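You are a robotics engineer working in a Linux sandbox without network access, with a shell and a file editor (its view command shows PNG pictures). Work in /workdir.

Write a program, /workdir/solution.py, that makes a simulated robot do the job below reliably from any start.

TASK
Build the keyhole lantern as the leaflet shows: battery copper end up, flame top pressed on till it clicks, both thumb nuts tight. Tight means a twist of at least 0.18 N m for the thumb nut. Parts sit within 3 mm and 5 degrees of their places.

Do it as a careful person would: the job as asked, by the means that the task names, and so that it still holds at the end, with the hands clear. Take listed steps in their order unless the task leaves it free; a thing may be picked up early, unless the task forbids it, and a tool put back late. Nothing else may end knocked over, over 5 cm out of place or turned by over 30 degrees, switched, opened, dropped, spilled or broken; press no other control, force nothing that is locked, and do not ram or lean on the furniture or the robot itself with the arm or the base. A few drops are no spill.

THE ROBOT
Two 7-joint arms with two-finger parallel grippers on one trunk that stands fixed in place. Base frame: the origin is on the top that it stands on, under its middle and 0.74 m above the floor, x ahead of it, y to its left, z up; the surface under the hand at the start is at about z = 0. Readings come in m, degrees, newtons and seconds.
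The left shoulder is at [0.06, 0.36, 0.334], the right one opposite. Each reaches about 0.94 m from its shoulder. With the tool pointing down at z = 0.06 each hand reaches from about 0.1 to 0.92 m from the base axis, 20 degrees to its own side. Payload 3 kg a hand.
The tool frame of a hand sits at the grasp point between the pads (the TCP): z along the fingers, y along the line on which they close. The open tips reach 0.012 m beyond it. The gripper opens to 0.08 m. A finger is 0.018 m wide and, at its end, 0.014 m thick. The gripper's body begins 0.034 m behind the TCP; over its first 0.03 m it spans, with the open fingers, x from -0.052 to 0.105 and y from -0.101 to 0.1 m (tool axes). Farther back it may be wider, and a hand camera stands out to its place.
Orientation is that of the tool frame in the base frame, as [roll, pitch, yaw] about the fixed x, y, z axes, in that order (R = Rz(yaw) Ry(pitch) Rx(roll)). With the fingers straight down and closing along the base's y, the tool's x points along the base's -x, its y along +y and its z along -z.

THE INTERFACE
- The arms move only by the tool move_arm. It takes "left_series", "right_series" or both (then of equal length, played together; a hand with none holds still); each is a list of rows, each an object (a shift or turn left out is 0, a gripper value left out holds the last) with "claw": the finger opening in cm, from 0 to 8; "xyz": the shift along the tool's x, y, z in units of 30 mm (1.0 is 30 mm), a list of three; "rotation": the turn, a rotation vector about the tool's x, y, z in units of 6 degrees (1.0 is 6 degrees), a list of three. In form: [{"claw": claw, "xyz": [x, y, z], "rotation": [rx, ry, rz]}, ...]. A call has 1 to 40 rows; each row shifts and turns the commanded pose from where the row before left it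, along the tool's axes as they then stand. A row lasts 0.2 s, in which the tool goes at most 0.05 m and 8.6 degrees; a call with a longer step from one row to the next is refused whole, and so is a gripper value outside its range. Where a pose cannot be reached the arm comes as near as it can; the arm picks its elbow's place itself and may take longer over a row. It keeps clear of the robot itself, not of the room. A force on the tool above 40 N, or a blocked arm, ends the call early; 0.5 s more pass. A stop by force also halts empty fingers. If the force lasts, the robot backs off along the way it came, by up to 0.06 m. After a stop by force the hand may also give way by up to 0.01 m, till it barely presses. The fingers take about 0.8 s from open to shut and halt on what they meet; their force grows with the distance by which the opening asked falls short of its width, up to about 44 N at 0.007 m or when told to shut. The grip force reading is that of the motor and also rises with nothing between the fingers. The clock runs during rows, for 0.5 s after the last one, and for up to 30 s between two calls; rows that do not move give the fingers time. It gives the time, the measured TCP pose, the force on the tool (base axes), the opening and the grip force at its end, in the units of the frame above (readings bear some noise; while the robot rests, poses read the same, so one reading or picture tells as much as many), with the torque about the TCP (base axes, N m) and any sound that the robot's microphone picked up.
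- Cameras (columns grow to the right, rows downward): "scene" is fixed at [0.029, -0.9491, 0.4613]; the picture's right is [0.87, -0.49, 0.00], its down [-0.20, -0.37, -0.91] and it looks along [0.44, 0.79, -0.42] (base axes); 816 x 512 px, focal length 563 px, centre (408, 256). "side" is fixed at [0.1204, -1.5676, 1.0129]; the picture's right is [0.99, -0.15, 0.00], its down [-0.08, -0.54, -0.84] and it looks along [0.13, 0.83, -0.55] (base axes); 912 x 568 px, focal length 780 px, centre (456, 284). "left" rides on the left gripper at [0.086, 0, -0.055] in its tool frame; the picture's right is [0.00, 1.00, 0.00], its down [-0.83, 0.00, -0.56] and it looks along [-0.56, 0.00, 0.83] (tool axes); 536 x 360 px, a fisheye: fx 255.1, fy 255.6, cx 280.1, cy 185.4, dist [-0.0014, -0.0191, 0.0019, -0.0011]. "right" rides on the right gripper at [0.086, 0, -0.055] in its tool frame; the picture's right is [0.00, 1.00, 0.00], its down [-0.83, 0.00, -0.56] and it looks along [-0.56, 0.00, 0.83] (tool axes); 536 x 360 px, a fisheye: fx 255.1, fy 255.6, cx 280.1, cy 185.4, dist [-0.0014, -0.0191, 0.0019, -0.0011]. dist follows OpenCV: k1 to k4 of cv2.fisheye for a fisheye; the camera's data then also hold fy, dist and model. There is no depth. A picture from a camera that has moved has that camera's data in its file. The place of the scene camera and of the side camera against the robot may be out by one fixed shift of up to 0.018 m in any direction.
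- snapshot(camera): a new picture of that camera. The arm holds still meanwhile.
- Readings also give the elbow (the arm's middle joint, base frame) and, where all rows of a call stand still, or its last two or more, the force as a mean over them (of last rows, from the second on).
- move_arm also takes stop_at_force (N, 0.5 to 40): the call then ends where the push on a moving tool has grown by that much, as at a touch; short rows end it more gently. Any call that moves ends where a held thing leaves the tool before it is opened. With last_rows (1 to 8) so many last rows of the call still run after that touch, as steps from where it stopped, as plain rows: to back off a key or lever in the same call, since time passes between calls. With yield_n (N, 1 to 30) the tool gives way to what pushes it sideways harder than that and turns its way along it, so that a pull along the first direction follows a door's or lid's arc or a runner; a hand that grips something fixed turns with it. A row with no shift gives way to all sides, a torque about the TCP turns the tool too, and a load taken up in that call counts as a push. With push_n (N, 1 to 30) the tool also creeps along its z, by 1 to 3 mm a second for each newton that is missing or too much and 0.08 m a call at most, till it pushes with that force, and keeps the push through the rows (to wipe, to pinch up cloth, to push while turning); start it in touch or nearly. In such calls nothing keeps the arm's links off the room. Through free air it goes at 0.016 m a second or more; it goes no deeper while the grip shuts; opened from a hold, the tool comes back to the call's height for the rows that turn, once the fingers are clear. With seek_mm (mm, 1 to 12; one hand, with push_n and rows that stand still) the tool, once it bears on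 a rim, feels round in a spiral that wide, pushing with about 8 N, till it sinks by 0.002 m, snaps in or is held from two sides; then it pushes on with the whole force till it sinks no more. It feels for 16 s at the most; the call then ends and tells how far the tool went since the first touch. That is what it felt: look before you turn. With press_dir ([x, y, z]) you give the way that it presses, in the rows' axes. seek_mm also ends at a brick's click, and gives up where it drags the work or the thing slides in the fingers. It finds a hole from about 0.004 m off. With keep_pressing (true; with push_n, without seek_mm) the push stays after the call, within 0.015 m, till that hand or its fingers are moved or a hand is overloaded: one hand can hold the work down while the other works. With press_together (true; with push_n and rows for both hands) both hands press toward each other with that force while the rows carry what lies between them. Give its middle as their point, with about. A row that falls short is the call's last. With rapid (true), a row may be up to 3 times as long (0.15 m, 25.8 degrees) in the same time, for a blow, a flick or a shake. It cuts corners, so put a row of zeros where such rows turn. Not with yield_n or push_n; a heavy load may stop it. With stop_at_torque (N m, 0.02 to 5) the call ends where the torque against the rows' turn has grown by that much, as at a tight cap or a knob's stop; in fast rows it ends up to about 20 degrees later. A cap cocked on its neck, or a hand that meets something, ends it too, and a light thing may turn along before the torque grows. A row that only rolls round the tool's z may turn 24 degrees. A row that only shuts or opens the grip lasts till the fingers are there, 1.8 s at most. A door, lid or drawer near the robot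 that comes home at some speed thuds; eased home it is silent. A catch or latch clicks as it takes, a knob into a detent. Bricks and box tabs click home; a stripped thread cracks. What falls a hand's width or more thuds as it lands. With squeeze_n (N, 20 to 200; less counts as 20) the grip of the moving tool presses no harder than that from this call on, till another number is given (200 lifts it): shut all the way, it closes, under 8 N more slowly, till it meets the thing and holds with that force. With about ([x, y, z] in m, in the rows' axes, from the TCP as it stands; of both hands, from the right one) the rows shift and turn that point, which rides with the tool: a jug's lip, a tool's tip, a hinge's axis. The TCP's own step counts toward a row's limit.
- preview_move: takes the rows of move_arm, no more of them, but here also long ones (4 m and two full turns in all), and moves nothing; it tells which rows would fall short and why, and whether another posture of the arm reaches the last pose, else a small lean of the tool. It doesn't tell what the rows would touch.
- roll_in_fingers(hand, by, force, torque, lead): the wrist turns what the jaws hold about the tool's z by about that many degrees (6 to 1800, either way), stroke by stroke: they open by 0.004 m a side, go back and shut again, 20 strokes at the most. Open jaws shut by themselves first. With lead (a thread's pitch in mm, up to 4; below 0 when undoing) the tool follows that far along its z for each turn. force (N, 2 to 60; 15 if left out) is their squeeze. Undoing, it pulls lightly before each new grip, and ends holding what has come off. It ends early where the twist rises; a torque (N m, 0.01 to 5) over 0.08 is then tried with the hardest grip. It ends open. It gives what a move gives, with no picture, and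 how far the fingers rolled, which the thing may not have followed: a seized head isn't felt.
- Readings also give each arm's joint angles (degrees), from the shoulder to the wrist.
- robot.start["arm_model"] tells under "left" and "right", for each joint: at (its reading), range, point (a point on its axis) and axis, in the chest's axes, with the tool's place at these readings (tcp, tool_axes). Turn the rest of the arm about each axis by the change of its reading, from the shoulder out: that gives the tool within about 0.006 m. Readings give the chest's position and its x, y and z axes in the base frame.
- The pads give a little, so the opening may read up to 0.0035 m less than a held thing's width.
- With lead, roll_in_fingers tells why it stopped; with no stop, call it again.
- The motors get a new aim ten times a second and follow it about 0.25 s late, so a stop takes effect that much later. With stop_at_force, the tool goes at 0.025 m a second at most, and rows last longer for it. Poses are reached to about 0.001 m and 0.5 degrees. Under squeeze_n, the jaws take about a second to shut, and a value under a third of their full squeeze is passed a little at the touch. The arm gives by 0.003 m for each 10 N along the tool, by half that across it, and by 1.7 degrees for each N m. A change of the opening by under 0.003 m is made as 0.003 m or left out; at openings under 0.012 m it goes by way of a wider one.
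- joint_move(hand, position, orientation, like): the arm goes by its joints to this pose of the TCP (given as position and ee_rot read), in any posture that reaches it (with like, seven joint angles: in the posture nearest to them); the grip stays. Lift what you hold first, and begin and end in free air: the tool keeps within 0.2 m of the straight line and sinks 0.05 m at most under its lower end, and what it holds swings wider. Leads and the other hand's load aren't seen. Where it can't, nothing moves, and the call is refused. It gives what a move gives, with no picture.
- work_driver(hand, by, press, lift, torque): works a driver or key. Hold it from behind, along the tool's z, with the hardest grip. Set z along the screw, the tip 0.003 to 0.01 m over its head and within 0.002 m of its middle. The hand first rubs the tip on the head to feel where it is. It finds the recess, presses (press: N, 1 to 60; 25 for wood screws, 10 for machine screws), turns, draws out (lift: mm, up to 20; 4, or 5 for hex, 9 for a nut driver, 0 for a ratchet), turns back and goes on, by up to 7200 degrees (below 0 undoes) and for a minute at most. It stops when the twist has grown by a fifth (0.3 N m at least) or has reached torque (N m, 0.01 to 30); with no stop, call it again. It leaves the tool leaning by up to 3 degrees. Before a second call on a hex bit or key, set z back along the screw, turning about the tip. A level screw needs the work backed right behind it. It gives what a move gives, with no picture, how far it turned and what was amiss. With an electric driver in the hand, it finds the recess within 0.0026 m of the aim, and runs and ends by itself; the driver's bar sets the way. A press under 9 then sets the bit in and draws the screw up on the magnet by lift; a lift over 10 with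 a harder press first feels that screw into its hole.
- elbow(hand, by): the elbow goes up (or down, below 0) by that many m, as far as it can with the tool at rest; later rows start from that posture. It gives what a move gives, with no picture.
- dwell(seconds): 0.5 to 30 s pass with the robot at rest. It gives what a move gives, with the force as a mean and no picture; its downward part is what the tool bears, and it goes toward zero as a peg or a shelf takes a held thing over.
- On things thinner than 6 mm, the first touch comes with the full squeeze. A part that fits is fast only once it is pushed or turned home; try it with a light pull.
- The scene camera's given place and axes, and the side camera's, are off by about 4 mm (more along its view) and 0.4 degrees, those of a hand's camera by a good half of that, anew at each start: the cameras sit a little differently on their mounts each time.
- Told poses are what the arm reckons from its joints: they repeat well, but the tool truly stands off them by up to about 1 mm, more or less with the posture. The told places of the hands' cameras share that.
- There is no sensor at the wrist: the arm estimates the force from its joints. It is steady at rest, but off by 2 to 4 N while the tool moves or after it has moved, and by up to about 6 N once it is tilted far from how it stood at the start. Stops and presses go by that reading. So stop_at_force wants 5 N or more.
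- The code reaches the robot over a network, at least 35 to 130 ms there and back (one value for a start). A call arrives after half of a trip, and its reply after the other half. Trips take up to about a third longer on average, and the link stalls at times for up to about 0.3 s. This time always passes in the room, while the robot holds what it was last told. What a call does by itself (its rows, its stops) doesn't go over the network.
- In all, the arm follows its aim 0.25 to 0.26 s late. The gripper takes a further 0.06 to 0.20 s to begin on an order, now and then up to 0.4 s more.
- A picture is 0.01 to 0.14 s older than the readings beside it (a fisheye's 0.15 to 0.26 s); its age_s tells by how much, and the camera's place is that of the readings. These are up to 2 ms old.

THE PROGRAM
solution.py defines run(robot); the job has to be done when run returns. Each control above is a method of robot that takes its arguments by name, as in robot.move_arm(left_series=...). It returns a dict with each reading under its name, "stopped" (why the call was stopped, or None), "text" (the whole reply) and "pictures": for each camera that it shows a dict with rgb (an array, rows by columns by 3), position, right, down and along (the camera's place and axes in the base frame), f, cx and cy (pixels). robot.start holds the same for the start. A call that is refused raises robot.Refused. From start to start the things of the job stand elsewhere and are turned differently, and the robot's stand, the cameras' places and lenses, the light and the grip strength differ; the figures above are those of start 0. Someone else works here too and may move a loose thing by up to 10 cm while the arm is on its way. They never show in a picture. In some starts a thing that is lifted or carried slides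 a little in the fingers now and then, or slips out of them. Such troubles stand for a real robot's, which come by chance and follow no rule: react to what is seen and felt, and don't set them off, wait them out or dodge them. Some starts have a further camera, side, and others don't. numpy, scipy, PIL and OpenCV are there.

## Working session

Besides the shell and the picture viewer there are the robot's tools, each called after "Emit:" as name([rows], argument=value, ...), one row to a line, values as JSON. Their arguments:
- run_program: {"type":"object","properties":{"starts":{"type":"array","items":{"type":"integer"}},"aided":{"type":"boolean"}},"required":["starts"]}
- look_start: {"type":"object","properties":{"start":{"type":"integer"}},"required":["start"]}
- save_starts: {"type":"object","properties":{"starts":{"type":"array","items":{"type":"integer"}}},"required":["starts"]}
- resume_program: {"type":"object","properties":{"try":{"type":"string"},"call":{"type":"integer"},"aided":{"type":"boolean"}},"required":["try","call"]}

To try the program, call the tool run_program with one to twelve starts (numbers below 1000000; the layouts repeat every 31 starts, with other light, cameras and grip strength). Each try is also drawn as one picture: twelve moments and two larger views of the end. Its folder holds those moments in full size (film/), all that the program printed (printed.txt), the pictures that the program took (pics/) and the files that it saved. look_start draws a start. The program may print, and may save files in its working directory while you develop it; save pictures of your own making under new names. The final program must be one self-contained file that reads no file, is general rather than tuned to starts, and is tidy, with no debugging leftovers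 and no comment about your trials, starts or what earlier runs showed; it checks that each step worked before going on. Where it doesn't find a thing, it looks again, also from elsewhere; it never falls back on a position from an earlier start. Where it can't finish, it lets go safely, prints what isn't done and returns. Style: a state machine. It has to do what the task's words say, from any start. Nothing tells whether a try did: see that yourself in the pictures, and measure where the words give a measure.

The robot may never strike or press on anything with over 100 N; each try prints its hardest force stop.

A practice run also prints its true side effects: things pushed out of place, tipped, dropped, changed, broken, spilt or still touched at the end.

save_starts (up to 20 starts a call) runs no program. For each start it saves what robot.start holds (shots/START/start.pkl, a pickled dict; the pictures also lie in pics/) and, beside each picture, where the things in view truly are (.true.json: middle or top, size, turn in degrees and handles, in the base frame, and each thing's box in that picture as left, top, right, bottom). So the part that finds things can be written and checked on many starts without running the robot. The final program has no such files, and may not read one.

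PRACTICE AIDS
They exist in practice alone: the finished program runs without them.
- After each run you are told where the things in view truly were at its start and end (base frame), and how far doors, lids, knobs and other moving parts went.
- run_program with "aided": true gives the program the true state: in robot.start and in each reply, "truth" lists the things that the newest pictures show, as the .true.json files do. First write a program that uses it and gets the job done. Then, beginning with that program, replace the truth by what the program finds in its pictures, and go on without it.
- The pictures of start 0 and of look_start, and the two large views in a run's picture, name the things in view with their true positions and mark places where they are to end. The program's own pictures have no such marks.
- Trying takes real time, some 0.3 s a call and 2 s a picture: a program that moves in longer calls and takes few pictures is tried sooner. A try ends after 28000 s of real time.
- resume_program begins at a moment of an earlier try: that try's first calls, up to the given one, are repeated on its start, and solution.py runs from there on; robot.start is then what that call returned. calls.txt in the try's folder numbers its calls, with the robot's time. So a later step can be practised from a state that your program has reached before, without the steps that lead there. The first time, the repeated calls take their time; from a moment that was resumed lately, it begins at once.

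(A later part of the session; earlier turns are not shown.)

```bash
cd /workdir && cat src/30_vision.py src/35_search.py
```

```text
# ---------------------------------------------------------------- pictures

# Each colour as log(red / green), log(blue / green) and log(green), against the bench top: means, then spreads.
COLOURS = {
    'amber': ((0.58, -0.65, -0.2), (0.2, 0.45, 0.7)),
    'black': ((0.05, -0.03, -1.0), (0.1, 0.1, 0.4)),
    'brass': ((0.29, -0.6, 0.1), (0.08, 0.28, 0.7)),
    'copper': ((0.45, -0.35, -0.1), (0.14, 0.25, 0.7)),
    'dark wood': ((0.45, -0.24, -0.7), (0.09, 0.1, 0.5)),
    'grey wood': ((0.28, -0.15, -0.2), (0.05, 0.07, 0.55)),
    'pale wood': ((0.28, -0.24, 0.1), (0.055, 0.1, 0.6)),
    'red': ((0.71, 0.0, -0.3), (0.15, 0.08, 0.5)),
    'red wood': ((0.41, -0.1, -0.15), (0.08, 0.07, 0.45)),
    'steel': ((0.12, 0.12, 0.45), (0.045, 0.065, 0.6)),
    'tan wood': ((0.35, -0.23, 0.1), (0.065, 0.08, 0.5)),
    'wax': ((0.16, -0.04, 0.3), (0.05, 0.07, 0.6)),
}


def tint(rgb):
    red, green, blue = np.moveaxis(np.log(np.maximum(rgb, 0) + 4), -1, 0)
    return np.stack([red - green, blue - green, green], axis=-1)


def likeness(tints, colour):
    mean, deviation = np.array(COLOURS[colour], np.float32)
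    return 1 / (1 + (np.square((tints - mean) / deviation).sum(axis=-1) / 6) ** 3)


class Camera:
    """What is learnt of a camera: where it truly sits against its told place, and how it shows the bench top."""

    def __init__(self):
        self.mount = np.eye(4)
        self.bench_tint = np.zeros(3, np.float32)

    def balance(self, views):
        spots = np.array(list(itertools.product(np.arange(0.1, 0.5, 0.01), np.arange(-0.5, 0.5, 0.01), [0.0])))
        tints = np.vstack([tint(view.sample(view.rgb, view.project(spots[view.sees(spots, [])]))) for view in views])
        self.bench_tint = np.median(tints[tints[:, 0] < np.percentile(tints[:, 0], 50)], axis=0)


class View:
    """One picture, with what is needed to find edges and colours in it."""

    def __init__(self, picture, camera, tool=None, opening=OPEN):
        axes = np.array([picture['right'], picture['down'], picture['along']], float).T
        self.told = pose(picture['position'], Rotation.from_matrix(axes).as_matrix())
        self.camera = camera
        self.tool = tool
        self.hand = None if tool is None else Thing(jaws_shape(round(opening, 3)), tool)
        self.drift = np.eye(4)
        self.focal = np.array([picture['f'], picture.get('fy', picture['f'])])
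        self.centre = np.array([picture['cx'], picture['cy']])
        self.lens = np.array(picture['dist']) if picture.get('model') == 'fisheye' else None
        self.rgb = np.asarray(picture['rgb'], np.float32)
        mixing = np.array([[0.35, 0.45, 0.2], [0.8, -0.8, 0.0], [0.25, 0.25, -0.5]], np.float32)
        self.smooth = cv2.GaussianBlur(self.rgb @ mixing.T, (0, 0), 0.7)
        self.slopes = [cv2.Scharr(self.smooth, -1, dx, 1 - dx, scale=1 / 32) for dx in (1, 0)]
        self.light = cv2.GaussianBlur(self.smooth[..., 0], (0, 0), 2.0)
        self.grain = float(np.median(np.linalg.norm(self.slopes[0], axis=2)[self.light > 15]))

    @property
    def pose(self):
        return self.told @ self.camera.mount @ self.drift

    def project(self, points):
        local = transform(inverse(self.pose), points)
        if self.lens is None:
            return local[..., :2] / np.maximum(local[..., 2:], 1e-6) * self.focal + self.centre
        radius = np.hypot(local[..., 0], local[..., 1]) + 1e-12
        angle = np.arctan2(radius, local[..., 2])
        bent = angle * np.polyval([*self.lens[::-1], 1.0], np.minimum(angle, 1.5) ** 2)
        return local[..., :2] * (bent / radius)[..., None] * self.focal + self.centre

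    def inside(self, pixels, border=4):
        height, width = self.light.shape
        within = np.all((pixels > border) & (pixels < [width - border, height - border]), axis=-1)
        if self.lens is not None:
            within &= np.linalg.norm((pixels - self.centre) / self.focal, axis=-1) < LENS_CIRCLE
        return within

    def sees(self, points, things, own=None):
        """Which of the points lie in the picture and are hidden neither by the things nor by the hand."""
        eye = self.pose[:3, 3]
        seen = self.inside(self.project(points))
        for thing in [*things, self.hand]:
            if thing is not None and seen.any():
                grown = -0.25 * MM if thing is own else 1.0 * MM if thing is self.hand else 0.0
                seen[seen] = ~thing.hides(eye, points[seen], grown)
        return seen

    @staticmethod
    def sample(image, pixels, how=cv2.INTER_LINEAR):
        flat = pixels.reshape(-1, 2).astype(np.float32)
        padded = np.pad(flat, ((0, -len(flat) % 512), (0, 0))).reshape(-1, 512, 2)
        values = cv2.remap(image, padded, None, how, borderMode=cv2.BORDER_REPLICATE)
        return values.reshape(-1, *image.shape[2:])[:len(flat)].reshape(*pixels.shape[:-1], *image.shape[2:])

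    def contrast(self, pixels, normals):
        """How plainly an edge runs through the pixels, square to the normals; 1 is just plain."""
        across, down = (self.sample(slope, pixels, cv2.INTER_CUBIC) for slope in self.slopes)
        step = np.linalg.norm(across * normals[..., :1] + down * normals[..., 1:], axis=-1)
        slant = np.linalg.norm(down * normals[..., :1] - across * normals[..., 1:], axis=-1)
        return np.sqrt(np.maximum(step ** 2 - slant ** 2, 0))

    def tints(self, pixels):
        return tint(self.sample(self.rgb, pixels)) - self.camera.bench_tint

    def plain(self, pixels):
        return 1.5 * self.grain + 0.015 * self.sample(self.light, pixels)


# ---------------------------------------------------------------- fitting shapes to edges

class Trace:
    """The edges of one thing in one view, each with the picture's edges that lie near it."""

    def __init__(self, thing, view, scene, reach):
        self.thing, self.view = thing, view
        eye = view.pose[:3, 3]
        outline = thing.shape.outline(transform(inverse(thing.pose), eye))
        points = transform(thing.pose, outline[:, :3])
        tangents = outline[:, 3:] @ thing.pose[:3, :3].T
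        others = [other for other in scene if other is not thing]
        self.shown = view.sees(points, [thing, *others], own=thing)
        self.shown &= np.abs((unit(points - eye) * tangents).sum(axis=1)) < 0.975
        self.local = outline[self.shown, :3]
        if not len(self):
            return
        self.pixels = view.project(points[self.shown])
        along = unit(view.project(points[self.shown] + MM * tangents[self.shown]) - self.pixels)
        self.normals = along[:, ::-1] * [1, -1]
        steps = np.arange(-reach - 1, reach + 1.1, 0.5)
        line = self.pixels[:, None] + steps[None, :, None] * self.normals[:, None]
        profile = np.mean([view.contrast(line + side * along[:, None], self.normals[:, None])
                           for side in (-1, 0, 1)], axis=0) / view.plain(self.pixels)[:, None]
        before, peak, after = profile[:, :-2], profile[:, 1:-1], profile[:, 2:]
        bend = np.minimum(before - 2 * peak + after, -1e-6)
        self.places = steps[1:-1] + np.clip(0.25 * (before - after) / bend, -0.25, 0.25)
        self.strengths = np.where((peak >= before) & (peak > after) & (peak > 0.7), peak, 0)

    def __len__(self):
        return len(self.local)

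    def misses(self, width):
        """Each point's distance in pixels from its likeliest edge, and the trust that edge earns."""
        points = transform(self.thing.pose, self.local)
        moved = ((self.view.project(points) - self.pixels) * self.normals).sum(axis=1)
        apart = self.places - moved[:, None]
        best = np.argmax(self.strengths ** 0.7 * np.exp(-0.5 * (apart / width) ** 2), axis=1)
        rows = np.arange(len(best))
        strength = self.strengths[rows, best] ** 2
        return apart[rows, best], strength / (strength + 2.0)

    def leverage(self, frame):
        """Pixels that each point moves across its edge for a twist of the thing in the given frame."""
        points = transform(self.thing.pose, self.local)
        here = self.view.project(points)
        slope = np.stack([((self.view.project(points + 1e-5 * axis) - here) * self.normals).sum(axis=1) / 1e-5
                          for axis in frame[:3, :3].T], axis=1)
        return np.hstack([slope, np.cross(transform(inverse(frame), points), slope)])


def spread(millimetres, degrees):
    """How far a pose may be off: along and about its three axes."""
    return np.concatenate([np.ones(3) * millimetres * MM, np.radians(np.ones(3) * degrees)])


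@dataclass
class Unknown:
    """A pose to be fitted: an attribute of its owner, free by `spread` in the axes of `frame`."""
    owner: object
    attribute: str
    spread: np.ndarray
    frame: np.ndarray = field(default_factory=lambda: np.eye(4))

    def __post_init__(self):
        self.start = getattr(self.owner, self.attribute).copy()
        self.twist = np.zeros(6)

    def move(self, step):
        self.twist = self.twist + step
        setattr(self.owner, self.attribute, nudged(self.start @ self.frame, self.twist) @ inverse(self.frame))

    def leverage(self, trace):
        if self.owner is trace.thing:
            return trace.leverage(trace.thing.pose @ self.frame)
        if self.owner is trace.view or self.owner is trace.view.camera:
            return -trace.leverage(trace.view.pose)
        return np.zeros((len(trace), 6))


def fit(things, views, scene, unknowns, reaches=(6, 3, 2)):
    """Moves the unknowns till the things' edges lie on the pictures' edges."""
    stiffness = np.concatenate([unknown.spread for unknown in unknowns]) ** -2
    for reach in reaches:
        traces = [trace for thing in things for view in views if len(trace := Trace(thing, view, scene, reach))]
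        if not traces:
            return
        levers = np.vstack([np.hstack([unknown.leverage(trace) for unknown in unknowns]) for trace in traces])
        for width in reach * np.array([0.8, 0.6, 0.45, 0.4]):
            misses, trust = np.hstack([trace.misses(width) for trace in traces])
            weights = trust / (1 + (misses / (0.6 * width)) ** 2) ** 2
            twists = np.concatenate([unknown.twist for unknown in unknowns])
            step = np.linalg.solve(levers.T @ (levers * weights[:, None]) + np.diag(stiffness),
                                   levers.T @ (weights * misses) - stiffness * twists)
            for unknown, part in zip(unknowns, step.reshape(-1, 6)):
                unknown.move(part)


def edge_support(thing, views, scene):
    """The share of the thing's edges in view that the pictures bear out; less where little of it is in view."""
    traces = [trace for view in views if len(trace := Trace(thing, view, scene, 2))]
    if not traces:
        return 0.0
    misses, trust = np.hstack([trace.misses(1.0) for trace in traces])
    enough = min(0.15 * len(views), 0.8) * len(thing.shape.edges)
    return float(np.sum(trust * np.exp(-0.5 * (misses / 0.8) ** 2)) / max(len(trust), enough))


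def colour_support(thing, views, scene):
    """How well the pictures show the thing's colours where they should be."""
    local, names = thing.shape.paint
    points, scores = transform(thing.pose, local), []
    seen = [view.sees(points, [thing, *(other for other in scene if other is not thing)], own=thing) for view in views]
    for name in set(names):
        tints = np.vstack([view.tints(view.project(points[shown & (names == name)]))
                           for view, shown in zip(views, seen) if (shown & (names == name)).any()] or [np.zeros((0, 3))])
        if len(tints):
            scores.append(likeness(tints, name).mean())
    return float(np.mean(scores)) if scores else 0.0


# ---------------------------------------------------------------- finding things anywhere on the bench

class Overhead:
    """The views laid over level planes, where an edge or a colour adds up only at its true height."""

    CELL, STEP, DIRECTIONS = 2.5 * MM, 4 * MM, 12

    def __init__(self, views):
        self.views = views
        self.xs, self.ys = np.arange(-32, 288) * self.CELL, np.arange(-288, 288) * self.CELL
        self.edges = {}

    def blend(self, level, measure):
        """The mean over the views of a measure of their pixels at one height; views from straight above count most."""
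        coarse = [axis.reshape(-1, 4).mean(axis=1) for axis in (self.xs, self.ys)]
        points = np.stack(np.meshgrid(*coarse, indexing='ij'), axis=-1)
        points = np.dstack([points, np.full(points.shape[:2], level * self.STEP)])
        total, weights = 0, 1e-3
        for view in self.views:
            weight = view.sees(points, []) * np.maximum(unit(view.pose[:3, 3] - points)[..., 2], 0) ** 4
            weight, pixels = (cv2.resize(array.astype(np.float32), None, fx=4, fy=4) for array in (weight, view.project(points)))
            total, weights = total + weight * measure(view, pixels), weights + weight
        return total / weights

    @staticmethod
    def doubled_slopes(view, pixels):
        """Each cell's edge as a complex number: twice the angle across it, and its plainness up to 1."""
        flat = view.sample(view.smooth, pixels)
        along_x, along_y = (cv2.Scharr(flat, -1, dy, 1 - dy, scale=1 / 32) for dy in (0, 1))
        doubled = np.square(along_x + 1j * along_y).sum(axis=2)
        return doubled / (np.abs(doubled) + (2 * view.grain + 0.03 * flat[..., 0]) ** 2)

    def response(self, level, cue):
        """How well each cell shows a colour, given by name, or an edge, given by the number of its direction."""
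        if isinstance(cue, str):
            return self.blend(level, lambda view, pixels: likeness(view.tints(pixels), cue))
        if level not in self.edges:
            self.edges[level] = self.blend(level, self.doubled_slopes)
        along = -np.exp(-2j * np.pi * cue / self.DIRECTIONS)
        return cv2.dilate(np.maximum((self.edges[level] * along).real, 0).astype(np.float32), np.ones((2, 2), np.uint8))

    @staticmethod
    def top_view(thing):
        """A few of the level edges, and of the coloured points, that show from straight above."""
        eye = np.array([0.001, 0.002, 50.0])
        outline = thing.shape.outline(transform(inverse(thing.pose), eye))
        points, tangents = transform(thing.pose, outline[:, :3]), outline[:, 3:] @ thing.pose[:3, :3].T
        shown = ~thing.hides(eye, points + UP * MM, 0.1 * MM) | ~thing.hides(eye, points + 4 * UP * MM, 0.1 * MM)
        shown &= (np.abs(tangents[:, 2]) < 0.8) & (points[:, 2] < 0.16)
        edges = list(zip(points[shown], np.arctan2(tangents[shown, 1], tangents[shown, 0])))
        local, names = thing.shape.paint
        points = transform(thing.pose, local)
        shown = ~thing.hides(eye, points + UP * MM, 0.1 * MM)
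        colours = list(zip(points[shown], names[shown].tolist()))
        return [[cues[i] for i in np.unique(np.linspace(0, len(cues), count, endpoint=False).astype(int))] if cues else []
                for cues, count in ((edges, 70), (colours, 25))]

    def places(self, thing, yaws, count, allowed):
        """The likeliest poses of a thing that rests as it does now, but shifted from the origin and turned."""
        edges, colours = self.top_view(thing)
        responses = {}

        def mean(cues, spin):
            total = np.zeros((len(self.xs), len(self.ys)), np.float32)
            for point, cue in cues:
                if not isinstance(cue, str):
                    cue = round((cue + np.radians(heading(spin[:3, 0]))) / np.pi * self.DIRECTIONS) % self.DIRECTIONS
                key = round(point[2] / self.STEP), cue
                if key not in responses:
                    responses[key] = self.response(*key)
                offsets = np.round(transform(spin, point)[:2] / self.CELL).astype(int)
                here, there = (tuple(slice(max(n, 0), min(n, 0) or None) for n in sign * offsets) for sign in (-1, 1))
                total[here] += responses[key][there]
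            return total / len(cues) if cues else 1.0

        best, best_yaw = np.zeros((2, len(self.xs), len(self.ys)), np.float32)
        for yaw in yaws:
            score = mean(edges, turn('z', yaw)) * mean(colours, turn('z', yaw))
            best_yaw[score > best] = yaw
            best = np.maximum(best, score)
        peaks = np.argwhere((best == ndimage.maximum_filter(best, 9)) & (best > 0.02))
        peaks = sorted(peaks, key=lambda peak: -best[tuple(peak)])
        poses = (shift(self.xs[row], self.ys[column]) @ turn('z', best_yaw[row, column]) @ thing.pose for row, column in peaks)
        return list(itertools.islice(filter(allowed, poses), count))
```

```bash
cd /workdir && cat src/38_world.py src/40_arms.py
```

```text
# ---------------------------------------------------------------- what stands where

RESTING = spread((5, 5, 0.3), (0.05, 0.05, 3))
LEAFLET = Shape(box((-2, 60), 425, (0, 306)))


def resting(thing, freedom=RESTING):
    """The thing's pose as an unknown that is free along the bench's axes, however the thing lies."""
    return Unknown(thing, 'pose', freedom, pose(rotation=thing.pose[:3, :3].T))


def merit(thing, views, scene):
    """How well the views bear the thing out: from about 0.4 up it is there, under 0.3 it is not."""
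    return edge_support(thing, views, scene) * min(1.0, colour_support(thing, views, scene) / 0.65)


class World:
    """What the robot believes to stand on the bench."""

    SURE = 0.4

    def __init__(self):
        self.stand = Thing(stand_shape(), np.eye(4))
        self.bench = self.base = None
        self.loose = []
        self.built = {}

    @property
    def lantern(self):
        return [self.base, *self.built.values()] if self.base else []

    @property
    def things(self):
        return [self.stand, *self.lantern, *self.loose]

    @property
    def walls(self):
        """The wall and the leaflet; until they are seen, the nearest that they could be."""
        poses = [self.bench.pose] if self.bench else [turn('z', yaw) @ shift(0.48) for yaw in (-16, 16)]
        return [Thing(shape, where @ tilt) for where in poses
                for shape, tilt in ((BENCH.shape, np.eye(4)), (LEAFLET, turn('y', 29)))]

    def missing(self, kind):
        return kind.count - sum(thing.kind is kind for thing in self.things)

    def on_bench(self, where, margin=0.0):
        x, y, _ = transform(inverse(self.bench.pose), where[:3, 3])
        return -0.62 + margin < x < 0.19 - margin and abs(y) < 0.64 - margin

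    def is_free(self, thing):
        """Whether it takes up no room that is known to be taken."""
        cores = transform(thing.pose, thing.shape.core)
        return all(np.mean(other.gap(cores) < 0) < 0.25 for other in self.things[1:])

    def candidates(self, kind, stances, overhead):
        """The likeliest places on the bench for a thing of the kind, in any of the stances."""
        for stance in stances:
            points = transform(stance, kind.shape.skin)
            model = Thing(kind.shape, shift(*-points[:, :2].mean(axis=0), -points[:, 2].min()) @ stance)
            period = 360 if lean(stance) > 1 else 360 / kind.symmetry if kind.symmetry else 1
            yaws = np.arange(0, period, min(12.0, 0.5 / np.ptp(points[:, :2], axis=0).max()))
            yield from overhead.places(model, yaws, 4, lambda where: self.on_bench(where) and self.is_free(replace(model, pose=where)))

    def best_of(self, kind, poses, views):
        """The thing that the views bear out best, fitted from each of the poses, and its merit."""
        found = []
        for where in poses:
            thing = Thing(kind.shape, where, kind)
            fit([thing], views, self.things, [resting(thing)], (4, 3, 2))
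            if self.is_free(thing):
                found.append((thing, merit(thing, views, self.things)))
        return max(found, key=lambda pair: pair[1], default=(None, 0.0))

    def search(self, kind, overhead):
        """Looks all over the bench for one more thing of the kind, standing or else fallen."""
        for stances in ([np.eye(4)] * kind.stands, kind.fallen):
            thing, score = self.best_of(kind, self.candidates(kind, stances, overhead), overhead.views)
            dbg('search', kind.name, round(score, 2), thing and show(thing.pose))
            if score > self.SURE:
                return thing
        return None

    def find_fixtures(self, overhead):
        """Finds the bench by its leaflet, and the base on it; they also show how the cameras are mounted."""
        views = overhead.views
        poses = overhead.places(Thing(BENCH.shape, np.eye(4)), np.arange(-30, 30, 0.75), 3, lambda where: where[0, 3] > 0.3)
        benches = [Thing(BENCH.shape, where, BENCH) for where in poses]
        for bench in benches:
            fit([bench], views, [], [resting(bench)], (8, 4, 2))
        self.bench = max(benches, key=lambda bench: edge_support(bench, views, []), default=None)
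        if self.bench:
            self.base, _ = self.best_of(BASE, self.candidates(BASE, [np.eye(4)], overhead), views)
        if self.base:
            self.adjust(views)
            dbg('fixtures', show(self.bench.pose), edge_support(self.bench, views, []), show(self.base.pose), merit(self.base, views, []))
        if not self.base or min(edge_support(self.bench, views, []), merit(self.base, views, [])) < 0.3:
            self.bench = self.base = None

    def find_rack(self, overhead):
        """Finds the rack along with the posts and panels in it, which hide much of it."""
        def stocked(where):
            rack = Thing(RACK.shape, where, RACK)
            parts = [Thing(kind.shape, where @ slot, kind) for kind, slot in RACK_SLOTS if self.missing(kind)]
            fit([rack], views, self.things + parts, [resting(rack)], (4, 3, 2))
            for part in parts:
                part.pose = rack.pose @ inverse(where) @ part.pose
            scores = [merit(thing, views, self.things + [rack, *parts]) for thing in (rack, *parts)]
            dbg('rack', show(rack.pose), np.round(scores, 2))
            return sorted(zip(scores, (rack, *parts)), key=lambda pair: -pair[0])

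        views = overhead.views
        poses = [twin for where in itertools.islice(self.candidates(RACK, [np.eye(4)], overhead), 2) for twin in RACK.twins(where)]
        for score, thing in max(map(stocked, poses), key=lambda pairs: sum(score for score, _ in pairs), default=[]):
            if score > 0.25 and self.missing(thing.kind):
                self.loose.append(thing)

    def adjust(self, views):
        """Fits the things and the cameras' mounts to all the views at once."""
        things = [self.bench, *self.things[1:]]
        cameras = {view.camera for view in views}
        unknowns = [Unknown(camera, 'mount', spread(2.5, 0.3)) for camera in cameras]
        unknowns += [resting(thing, spread((3, 3, 0.1), (0.03, 0.03, 2))) for thing in (self.bench, self.base, *self.loose)]
        fit(things, views, self.things, unknowns, (3, 2, 2))

    def take_stock(self, views):
        """Keeps the things that the views bear out, and looks for the others."""
        overhead = Overhead(views)
        if not self.base:
            self.find_fixtures(overhead)
        if not self.base:
            return
        self.loose = [thing for thing in self.loose if merit(thing, views, self.things) > 0.25]
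        if self.missing(RACK):
            self.find_rack(overhead)
        for kind in LOOSE_KINDS:
            while self.missing(kind) and (thing := self.search(kind, overhead)):
                self.loose.append(thing)
        self.adjust(views)

    def seat(self, step):
        """Where the step's part belongs, following the parts that take it as they truly stand."""
        seat = self.base.pose @ step.seat
        if not step.guides:
            return seat
        points = np.array([[transform(where, [0, 0, (step.place[2] + step.depth - guide.place[2]) * MM])
                            for where in (self.base.pose @ guide.seat, self.built[guide].pose)] for guide in step.guides])
        meant, found = points[:, 0], points[:, 1]
        skew = wrap(heading(found[-1] - found[0]) - heading(meant[-1] - meant[0]))
        return shift(*(found - meant).mean(axis=0)[:2]) @ seat @ turn('z', skew)


# ---------------------------------------------------------------- the arms

class Trouble(Exception):
    """A step did not work out; the message says how."""


class Refusal(Trouble):
    """The robot would not make a move, and has not stirred."""


class Chain:
    """The kinematics of one arm, for many postures at once (joint angles in degrees)."""

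    def __init__(self, model, chest):
        self.rest = np.array(model['at'], float)
        self.limits = np.array(model['range'], float)
        self.points = transform(chest, model['point'])
        self.axes = unit(np.array(model['axis'], float)) @ chest[:3, :3].T
        self.tool = chest @ pose(model['tcp'], Rotation.from_matrix(np.array(model['tool_axes']).T).as_matrix())
        self.screws = np.zeros((7, 1, 4, 4))
        self.screws[:, 0, :3, :3] = np.cross(np.eye(3), self.axes[:, None])
        self.screws[:, 0, :3, 3] = np.cross(self.points, self.axes)
        self.shoulder = self.points[0]
        shoulder, _, upper, elbow, _, wrist, _ = self.points
        fore = self.axes[4] * np.sign(self.axes[4] @ (wrist - elbow))
        side = self.axes[5]
        knuckle = self.tool[:3, 3] - 0.207 * self.tool[:3, 2]
        balls = ([(1, shoulder + s * self.axes[1], 0.06) for s in (-0.065, 0, 0.065)]
                 + [(2, shoulder + s * (upper - shoulder), 0.06) for s in (0.25, 0.5, 0.75, 0.95)]
                 + [(3, elbow + s * self.axes[3], 0.06) for s in (-0.055, 0.055)]
                 + [(5, wrist - back * fore + out * side, radius) for back, out, radius in (
                     (0.36, 0, 0.06), (0.3, 0, 0.06), (0.24, 0.01, 0.06), (0.18, 0.05, 0.05), (0.12, 0.075, 0.042),
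                     (0.06, 0.085, 0.042), (0, 0.08, 0.055), (0, 0.04, 0.055))]
                 + [(6, wrist, 0.054), (6, (wrist + knuckle) / 2, 0.052), (6, knuckle, 0.05)]
                 + [(7, transform(self.tool, place), 0.055) for place in (
                     (0, 0, -0.01), (0, -0.065, -0.09), (0, 0.065, -0.09), (0.07, 0, -0.075))])
        self.ball_links, self.ball_centres, self.ball_radii = (np.array(column) for column in zip(*balls))

    def links(self, joints):
        """How each link has moved from the rest posture; the first is the fixed foot."""
        angles = np.radians(np.atleast_2d(joints) - self.rest).T[..., None, None]
        steps = np.eye(4) + np.sin(angles) * self.screws + (1 - np.cos(angles)) * (self.screws @ self.screws)
        return np.stack(list(itertools.accumulate(steps, np.matmul, initial=0 * steps[0] + np.eye(4))), axis=1)

    def tools(self, joints):
        return self.links(joints)[:, 7] @ self.tool

    def balls(self, joints):
        links = self.links(joints)[:, self.ball_links]
        return np.einsum('nbij,bj->nbi', links[..., :3, :3], self.ball_centres) + links[..., :3, 3]

    def slack(self, joints):
        """Degrees left to the nearest joint limit; the elbow's count threefold, as it works close to its end."""
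        room = np.minimum(joints - self.limits[:, 0], self.limits[:, 1] - joints)
        return (room * [1, 1, 1, 3, 1, 1, 1]).min(axis=-1)

    def solve(self, targets, seeds, rounds=18, settle=0.0):
        """Postures near the seeds that reach the targets, and whether each does; settle eases the wrist and elbow."""
        joints = np.array(np.broadcast_to(seeds, (len(targets), 7)), float)
        low, high = self.limits.T
        for left in reversed(range(rounds)):
            links = self.links(joints)
            tools = links[:, 7] @ self.tool
            miss = np.hstack([(targets[:, :3, 3] - tools[:, :3, 3]) * 4, Rotation.from_matrix(
                targets[:, :3, :3] @ tools[:, :3, :3].transpose(0, 2, 1)).as_rotvec()])
            axes = (links[:, :7, :3, :3] @ self.axes[..., None])[..., 0]
            points = (links[:, :7, :3, :3] @ self.points[..., None])[..., 0] + links[:, :7, :3, 3]
            jacobian = np.concatenate([np.cross(axes, tools[:, None, :3, 3] - points) * 4, axes], axis=2)
            wish = np.radians(np.maximum(low + 12 - joints, 0) - np.maximum(joints - high + 12, 0)) * 0.6
            wish -= settle * np.radians(joints) * [0, 0, 1, 0, 1, 0, 0]
            wish *= left > 2
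            rest = miss - np.einsum('nk,nki->ni', wish, jacobian)
            gram = jacobian.transpose(0, 2, 1) @ jacobian + 0.002 * np.eye(6)
            step = wish + (jacobian @ np.linalg.solve(gram, rest[..., None]))[..., 0]
            step /= np.maximum(1, np.abs(step).max(axis=1, keepdims=True) / 0.4)
            joints = np.clip(joints + np.degrees(step), low, high)
        return joints, np.linalg.norm(miss, axis=1) < 0.006

    def postures(self, targets):
        """The easiest posture for each target, elbow up and facing it, and whether it reaches."""
        seeds = np.tile([0.0, 0.0, 0.0, 125.0, 0.0, 55.0, 0.0], (len(targets), 1))
        wrists = targets[:, :3, 3] - 0.2 * targets[:, :3, 2] - self.shoulder
        seeds[:, 0] = np.degrees(np.arctan2(wrists[:, 1], wrists[:, 0])) * np.sign(self.axes[0, 2])
        links = self.links(seeds)[:, 7]
        left = targets[:, :3, :3] @ (links @ self.tool)[:, :3, :3].transpose(0, 2, 1)
        quaternions = Rotation.from_matrix(left).as_quat()
        roll = 2 * np.arctan2((quaternions[:, :3] * (links[:, :3, :3] @ self.axes[6])).sum(axis=1), quaternions[:, 3])
        middle = self.limits[6].mean()
        seeds[:, 6] = np.clip(middle + wrap(np.degrees(roll) - middle), *self.limits[6])
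        return self.solve(targets, seeds, settle=0.3)


def glide(start, end, step=0.03, swing=7.0):
    """Poses on the straight way from start to end, no farther apart than the step and the swing."""
    spin = rotation_vector(inverse(start) @ end)
    count = int(np.ceil(max(distance(start, end) / step, np.degrees(np.linalg.norm(spin)) / swing, 1)))
    return [shift(*share * (end - start)[:3, 3]) @ nudged(start, np.concatenate([np.zeros(3), share * spin]))
            for share in np.arange(1, count + 1) / count]


class Link:
    """The line to the robot, and its latest readings."""

    def __init__(self, robot):
        self.robot = robot
        self.readings = robot.start

    def call(self, control, **arguments):
        try:
            reply = getattr(self.robot, control)(**arguments)
        except self.robot.Refused as refusal:
            raise Refusal(f'{control} was refused: {refusal}') from None
        self.readings = {**self.readings, **reply}
        return reply


class Arm:
    """One arm with its hand and camera. Its aim is the pose last commanded, which the rows build on."""

    def __init__(self, link, side):
        self.link, self.side = link, side
        start = link.readings
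        chest = pose(start['chest position'], np.array(start['chest axes'], float).T)
        self.chain = Chain(start['arm_model'][side], chest)
        self.camera = Camera()
        self.aim = self.tool
        self.outward = np.sign(self.chain.shoulder[1])
        self.berth = shift(0.15, 0.78 * self.outward, 0.38) @ hand_down(30 * self.outward)
        self.berth_posture = self.chain.postures(self.berth[None])[0][0]
        self.barred = []

    def is_barred(self, tool):
        """Whether the pose is much like one that the arm has failed to get to."""
        return any(distance(tool, other) < 0.02 and angle_between(tool, other) < 14 for other in self.barred)

    def reading(self, name):
        return np.array(self.link.readings[f'{self.side}_{name}'], float)

    @property
    def tool(self):
        return pose(self.reading('position'), Rotation.from_euler('xyz', self.reading('ee_rot'), degrees=True).as_matrix())

    @property
    def joints(self):
        return self.reading('joint angles')

    @property
    def opening(self):
        return float(self.reading('width'))

    def rows(self, poses):
        twists = [twist_between(before, after) for before, after in zip([self.aim, *poses], poses)]
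        return [{'xyz': (twist[:3] / 0.03).tolist(), 'rotation': (np.degrees(twist[3:]) / 6).tolist()} for twist in twists]

    def play(self, poses, opening=None, **options):
        """Runs through the poses and returns the last reply; a stop ends the run."""
        for first in range(0, len(poses), 40):
            batch = poses[first:first + 40]
            rows = self.rows(batch)
            if opening is not None:
                rows[0]['claw'] = opening * 100
            reply = self.link.call('move_arm', **{f'{self.side}_series': rows}, **options)
            self.aim = batch[-1]
            if reply['stopped'] or distance(self.aim, self.tool) > 4 * MM or angle_between(self.aim, self.tool) > 2:
                self.aim = self.tool
                break
        return reply

    def way(self, targets):
        return [between for pair in zip([self.aim, *targets], targets) for between in glide(*pair)]

    def move(self, *targets, **options):
        """Goes straight from pose to pose, and must not be stopped."""
        if stopped := self.play(self.way(targets), **options)['stopped']:
            raise Trouble(stopped)

    def settle(self, target):
        """Goes to a pose close by and trims the aim till the readings agree with it."""
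        for gain in (1.0, 0.8, 0.8, 0.6):
            miss = twist_between(self.tool, target)
            if np.linalg.norm(miss[:3]) < 0.25 * MM and np.degrees(np.linalg.norm(miss[3:])) < 0.12:
                break
            self.move(nudged(self.aim, gain * miss))

    def lower(self, height, force, pace=0.005):
        """Feels its way straight down by the height, and tells whether it met something."""
        poses = glide(self.aim, raised(self.aim, -height), pace)
        return bool(self.play(poses, stop_at_force=force)['stopped'])

    def can_play(self, targets):
        """Whether the robot says that it can go straight from pose to pose."""
        poses = self.way(targets)
        sparse = poses[::-1][::int(np.ceil(len(poses) / 40))][::-1]
        return 'fall short' not in self.link.call('preview_move', **{f'{self.side}_series': self.rows(sparse)})['text']

    def swing(self, target, like):
        """Goes to the pose by the joints, in the posture nearest to the given one."""
        reply = self.link.call('joint_move', hand=self.side, position=target[:3, 3].tolist(), like=like.tolist(),
                               orientation=Rotation.from_matrix(target[:3, :3]).as_euler('xyz', degrees=True).tolist())
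        self.aim = target if distance(target, self.tool) < 4 * MM else self.tool
        if reply['stopped']:
            raise Trouble(reply['stopped'])

    def grip(self, opening, **options):
        return self.play([self.aim], opening, **options)

    def look(self):
        self.link.call('dwell', seconds=0.5)
        picture = self.link.call('snapshot', camera=self.side)['pictures'][self.side]
        return View(picture, self.camera, self.tool, self.opening)
```

```bash
cd /workdir && cat src/60_planning.py
```

```text
# ---------------------------------------------------------------- ways for the arms

CRUISE = 0.24       # how high the lowest point of hand and load travels
STEEPEST = 61.0     # how far the fingers may lean from the upright
SHY = 22.0          # how many millimetres the arms keep from the robot of their own accord
TRUNK = (Thing(Shape(drum(22 + 2 * SHY, (60, 1000))), shift(0.015) @ turn('y', -13)),
         Thing(Shape(*(drum(132 + 2 * SHY, (0, 300), x=60, y=side * 360) for side in SIDES)), np.eye(4)))


def crowding(gap, comfort):
    """A cost that is 1 at the comfortable gap and grows fast below it."""
    return (comfort / np.maximum(gap, 1e-5)) ** 2


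@dataclass
class Visit:
    """A way down to a tool pose: from a gate high up, along the fingers to a knee, and from there straight down."""
    gate: np.ndarray
    knee: np.ndarray
    tool: np.ndarray
    twist: float = 0.0      # how far the hand turns to either side when it is there
    posture: np.ndarray = None
    cost: float = np.inf

    @classmethod
    def to(cls, tool, load, straight, twist=0.0):
        knee = raised(tool, straight)
        rise = max(CRUISE - transform(knee, np.vstack([load, [0, 0, 0.012]]))[:, 2].min(), 0.0)
        return cls(shift(*-tool[:2, 2] * min(rise, 0.15), rise) @ knee, knee, tool, twist)

    @property
    def stages(self):
        return [self.gate, self.knee, self.tool, *(self.tool @ turn('z', side * self.twist) for side in SIDES if self.twist)]


class Room:
    """What one arm has to keep clear of, with the other in a given posture."""

    def __init__(self, world, arm, other, other_posture):
        self.arm, self.chain = arm, arm.chain
        self.fixtures = [world.stand, *TRUNK, *world.walls]
        self.cloud = np.vstack([-UP, *(thing.points() for thing in world.things[1:])])
        self.tree = cKDTree(self.cloud)
        self.other_balls = other.chain.balls(other_posture)[0], other.chain.ball_radii + SHY * MM

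    def wide_gaps(self, joints, tools, points):
        """For each posture, the room that the arm and the tool's points have from the fixtures and the robot."""
        links, balls, radii = self.chain.ball_links, self.chain.balls(joints), self.chain.ball_radii
        moving, trunk = (links >= 3) & (links < 7), links <= 2
        centres = np.concatenate([balls[:, moving], points @ tools[:, :3, :3].transpose(0, 2, 1) + tools[:, None, :3, 3]], axis=1)
        sizes = np.concatenate([radii[moving], np.zeros(len(points))])
        outer = np.concatenate([links[moving] == 6, np.ones(len(points), bool)])
        gaps = np.min([fixture.gap(centres.reshape(-1, 3)) for fixture in self.fixtures], axis=0).reshape(len(tools), -1)
        others, other_radii = self.other_balls
        gaps = np.minimum(gaps, (np.linalg.norm(centres[:, :, None] - others, axis=-1) - other_radii).min(axis=-1))
        own = np.linalg.norm(centres[:, outer, None] - balls[:, None, trunk], axis=-1) - radii[trunk]
        gaps[:, outer] = np.minimum(gaps[:, outer], own.min(axis=-1))
        arm = np.minimum(self.tree.query(balls[:, moving], distance_upper_bound=0.2)[0], balls[:, moving, 2]) - radii[moving]
        return np.minimum((gaps - sizes).min(axis=1), arm.min(axis=1))

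    def hand_cost(self, tool, opening):
        """How crowded the fingers and the rest of the hand are by the things on the bench."""
        hand = hand_shape(opening)
        points = transform(inverse(tool), self.cloud[self.cloud[:, 2] > tool[2, 3] - 0.04])
        points = points[hand.bounds.gap(points) < 0.02]
        gaps = np.array([solid.gap(points).min(initial=0.05) for solid in hand.solids])
        height = transform(tool, hand.hull[hand.hull[:, 2] < -0.03])[:, 2].min()
        return crowding(gaps[:FINGER_SOLIDS].min(), 3 * MM) + crowding(min(gaps[FINGER_SOLIDS:].min(), height), 5 * MM)

    def best_visit(self, visits, opening, load, limit=np.inf):
        """The least crowded of the visits, with its posture and cost filled in."""
        hull = hand_shape(opening).hull
        joints, reached = self.chain.postures(np.array([visit.gate for visit in visits]))
        gates, costs = joints, np.zeros(len(visits))
        for tools in np.array([visit.stages for visit in visits]).swapaxes(0, 1):
            joints, there = self.chain.solve(tools, joints, rounds=7)
            reached &= there
            costs = np.maximum(costs, crowding(self.wide_gaps(joints, tools, hull), 20 * MM) + crowding(self.chain.slack(joints), 10.0))
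        reached &= [not self.arm.is_barred(visit.tool) for visit in visits]
        best = replace(visits[0], cost=np.inf)
        for index in np.argsort(costs):
            if reached[index] and costs[index] < min(best.cost, limit):
                visit = visits[index]
                cost = costs[index] + self.hand_cost(visit.tool, opening)
                if cost < min(best.cost, limit) and lean(visit.tool) < 175:
                    cost = max(cost, *(costs[index] + self.hand_cost(raised(visit.tool, up), opening) for up in (0.02, 0.04, 0.06)))
                    swept = np.vstack([transform(tool, np.vstack([load, hull])) for tool in glide(visit.knee, visit.gate, 0.02)])
                    cost += crowding(self.tree.query(swept, distance_upper_bound=0.1)[0].min(), 10 * MM)
                if cost < min(best.cost, limit):
                    best = replace(visit, posture=gates[index], cost=cost)
        return best

    def route_cost(self, postures, points):
        joints = np.vstack([np.linspace(before, after, 2 + int(np.abs(after - before).max() / 4))
                            for before, after in zip(postures, postures[1:])])
        tools = self.chain.tools(joints)
        swept = np.vstack([transform(tool, points) for tool in tools])
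        low = min(self.tree.query(swept, distance_upper_bound=0.1)[0].min(), swept[:, 2].min() - 0.1)
        effort = np.abs(np.diff(postures, axis=0)).max(axis=1).sum() / 200 + 0.3 * len(postures)
        return effort + crowding(low, 30 * MM) + crowding(self.wide_gaps(joints, tools, points).min(), 30 * MM)

    def legs(self, start, end):
        """The joints' way from start to end, cut up till the tool keeps near a straight line on each leg."""
        places = self.chain.tools(np.linspace(start, end, 9))[:, :3, 3]
        bulge = np.linalg.norm(places - np.linspace(places[0], places[-1], 9), axis=1).max()
        if bulge < 0.09 and places[:, 2].min() > min(places[0, 2], places[-1, 2]) - 0.025:
            return [end]
        return self.legs(start, (start + end) / 2) + self.legs((start + end) / 2, end)

    def route(self, start, end, points):
        """The postures by which the arm gets from start to end through free air."""
        ends = np.array([start, end])
        lifted, _ = self.chain.solve(raised(self.chain.tools(ends), 0.12), ends)
        hubs = [shift(x, y * self.arm.outward, 0.48) @ hand_down(0) for x, y in ((0.34, 0.1), (0.33, 0.4))]
        hubs, _ = self.chain.postures(np.array(hubs))
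        hubs[:, 6] = ends[:, 6].mean()
        options = [[start, *via, end] for via in ([], lifted[:1], lifted[1:], lifted, hubs[:1], hubs[1:])]
        options += [[start, lifted[0], hub, lifted[1], end] for hub in hubs]
        costs = []
        for option in options:
            costs.append(self.route_cost(np.array(option), points))
            if costs[-1] < 3:
                break
        dbg('   route', np.round(costs, 1))
        if min(costs) > 100:
            raise Trouble('no free way for the arm')
        postures = options[np.argmin(costs)]
        return [leg for pair in zip(postures, postures[1:]) for leg in self.legs(*pair)]


# ---------------------------------------------------------------- how to take a part to its place

@dataclass
class Plan:
    arm: Arm
    part: Thing
    grip: np.ndarray    # the part's pose in the tool's frame, once the fingers have closed
    pick: Visit
    goal: Step          # its step, or a stop on the bench on the way there
    seat: np.ndarray
    cost: float
    place: Visit = None


def open_for(kind, margin):
    return min(OPEN, (kind.width + 2 * margin) * MM)


def grasps(part):
    """For each way to hold the part, upright ones first: how awkward it is, and the tool poses with the grips they give."""
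    kind, twins = part.kind, part.kind.twins(part.pose)
    slants = sorted(itertools.product(range(-135, 136, 15), kind.rolls), key=lambda slant: np.hypot(slant[0], 4 * slant[1]))
    for (pitch, roll), (rank, (x, z)), facing in itertools.product(slants, enumerate(kind.holds), kind.facings):
        hold, options = shift(x * MM, 0, z * MM) @ hand_down(facing, pitch), []
        for twin in twins:
            tool = twin @ hold
            if abs(tool[2, 1]) < 0.12 and lean(tool) > 180 - STEEPEST:
                tips = transform(tool, [(-9 * MM, 0, 12 * MM), (9 * MM, 0, 12 * MM)])[:, 2].min()
                tool = raised(tool, max(tool[2, 3] - 12 * MM, 1.5 * MM) - tips)
                options.append((tool @ turn('x', roll), inverse(tool) @ twin))
        if options:
            yield (pitch / 20) ** 2 + (roll / 5) ** 2 + 0.2 * rank, options


def placing(room, kind, grip, seat, goal, limit=np.inf):
    """The best visit for bringing a part in the given grip to its seat."""
    load = transform(grip, kind.shape.hull)
    tools = [raised(twin, goal.short * MM) @ inverse(grip) for twin in kind.twins(seat)]
    if goal.twist:
        tools = [tool for tool in tools if lean(tool) > 172 and abs(tool[:3, 1] @ seat[:3, 1]) > 0.99]
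    straight = (goal.depth + goal.hover - goal.short) * MM + 0.02
    steepest = 32 if goal.depth and kind.stands else STEEPEST
    visits = [Visit.to(tool, load, straight, goal.twist) for tool in tools if lean(tool) > 180 - steepest]
    return room.best_visit(visits, open_for(kind, 4), load, limit) if visits else Visit(None, None, None)


def cheapest_plan(rooms, part, goal, seat, limit):
    """The best plan under the limit for taking the part to the seat; with no goal, only for taking it up."""
    best = None
    for (awkward, options), room in itertools.product(grasps(part), rooms):
        if awkward > limit or np.linalg.norm(part.pose[:3, 3] - room.chain.shoulder) > 0.92:
            continue
        tool, grip = options[0]
        load = transform(grip, part.kind.shape.hull)
        visits = [Visit.to(option, load, max(0.06, tool[2, 3] + 0.03)) for option, _ in options]
        pick = room.best_visit(visits, open_for(part.kind, 6), load, limit - awkward)
        cost = awkward + pick.cost
        grip = next(grip for tool, grip in options if tool is pick.tool)
        if goal and cost < limit:
            cost += placing(room, part.kind, grip, seat, goal, limit - cost).cost
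        if cost < limit:
            best, limit = Plan(room.arm, part, grip, pick, goal, seat, cost), cost
    return best


class Planner:
    """Chooses the next part to move, the arm for it and the grasp."""

    LIMIT = 60.0        # no plan may cost more
    DETOUR = 8.0        # the cost of standing a part on a clear spot on its way

    def __init__(self, world, arms):
        self.world, self.arms = world, arms

    def rooms(self, world):
        return [Room(world, arm, other, other.berth_posture) for arm, other in (self.arms, self.arms[::-1])]

    def clear_spots(self, part):
        """The few places on the bench, in easy reach, with most room around them."""
        others = np.vstack([thing.points() for thing in [*self.world.things, self.world.walls[1]] if thing is not part])
        spots = np.array(list(itertools.product(np.arange(0.18, 0.6, 0.02), np.arange(-0.58, 0.59, 0.02))))
        reach = np.min([np.linalg.norm(spots - arm.chain.shoulder[:2], axis=1) for arm in self.arms], axis=0)
        spots = spots[(reach > 0.32) & [self.world.on_bench(shift(*spot), 0.1) for spot in spots]]
        room = cKDTree(others[:, :2]).query(spots)[0] - np.linalg.norm(part.shape.bounds.half[:2])
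        room = np.minimum(room, 0.11) - 0.03 * np.linalg.norm(spots - part.pose[:2, 3], axis=1)
        chosen = []
        for spot in spots[np.argsort(-room)][:np.count_nonzero(room > 0)]:
            if len(chosen) < 3 and all(np.linalg.norm(spot - other) > 0.06 for other in chosen):
                chosen.append(spot)
        return [shift(*spot) for spot in chosen]

    def detour(self, rooms, part, limit):
        """The best plan for standing the part on a clear spot."""
        best = None
        for spot in self.clear_spots(part) if part.kind.stands and limit > 0 else []:
            if plan := cheapest_plan(rooms, part, Step('clear spot', part.kind, None, 0), spot, limit):
                best, limit = plan, plan.cost - 1.5
        return best

    def rescue(self, rooms, step):
        """A plan for moving out a part that the step would shut in, if there is one."""
        ahead = copy(self.world)
        ahead.built = {**self.world.built, step: Thing(step.kind.shape, self.world.seat(step))}
        later = self.rooms(ahead)
        for part in self.world.loose:
            if part.kind.holds and part.kind is not step.kind and distance(part.pose, ahead.base.pose) < 0.25:
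                if cheapest_plan(later, part, None, None, 3.0):
                    continue
                now = cheapest_plan(rooms, part, None, None, self.LIMIT)
                if now and not cheapest_plan(later, part, None, None, now.cost + 3) and (plan := self.detour(rooms, part, now.cost + 10)):
                    return plan
        return None

    def next_plan(self, step):
        rooms = self.rooms(self.world)
        if plan := self.rescue(rooms, step):
            return plan
        best, limit = None, self.LIMIT
        parts = [thing for thing in self.world.loose if thing.kind is step.kind]
        for part in parts:
            if plan := cheapest_plan(rooms, part, step, self.world.seat(step), limit):
                best, limit = plan, plan.cost - 0.5
        for part in parts:
            if plan := self.detour(rooms, part, limit - self.DETOUR):
                best, limit = plan, plan.cost + self.DETOUR
        return best
```

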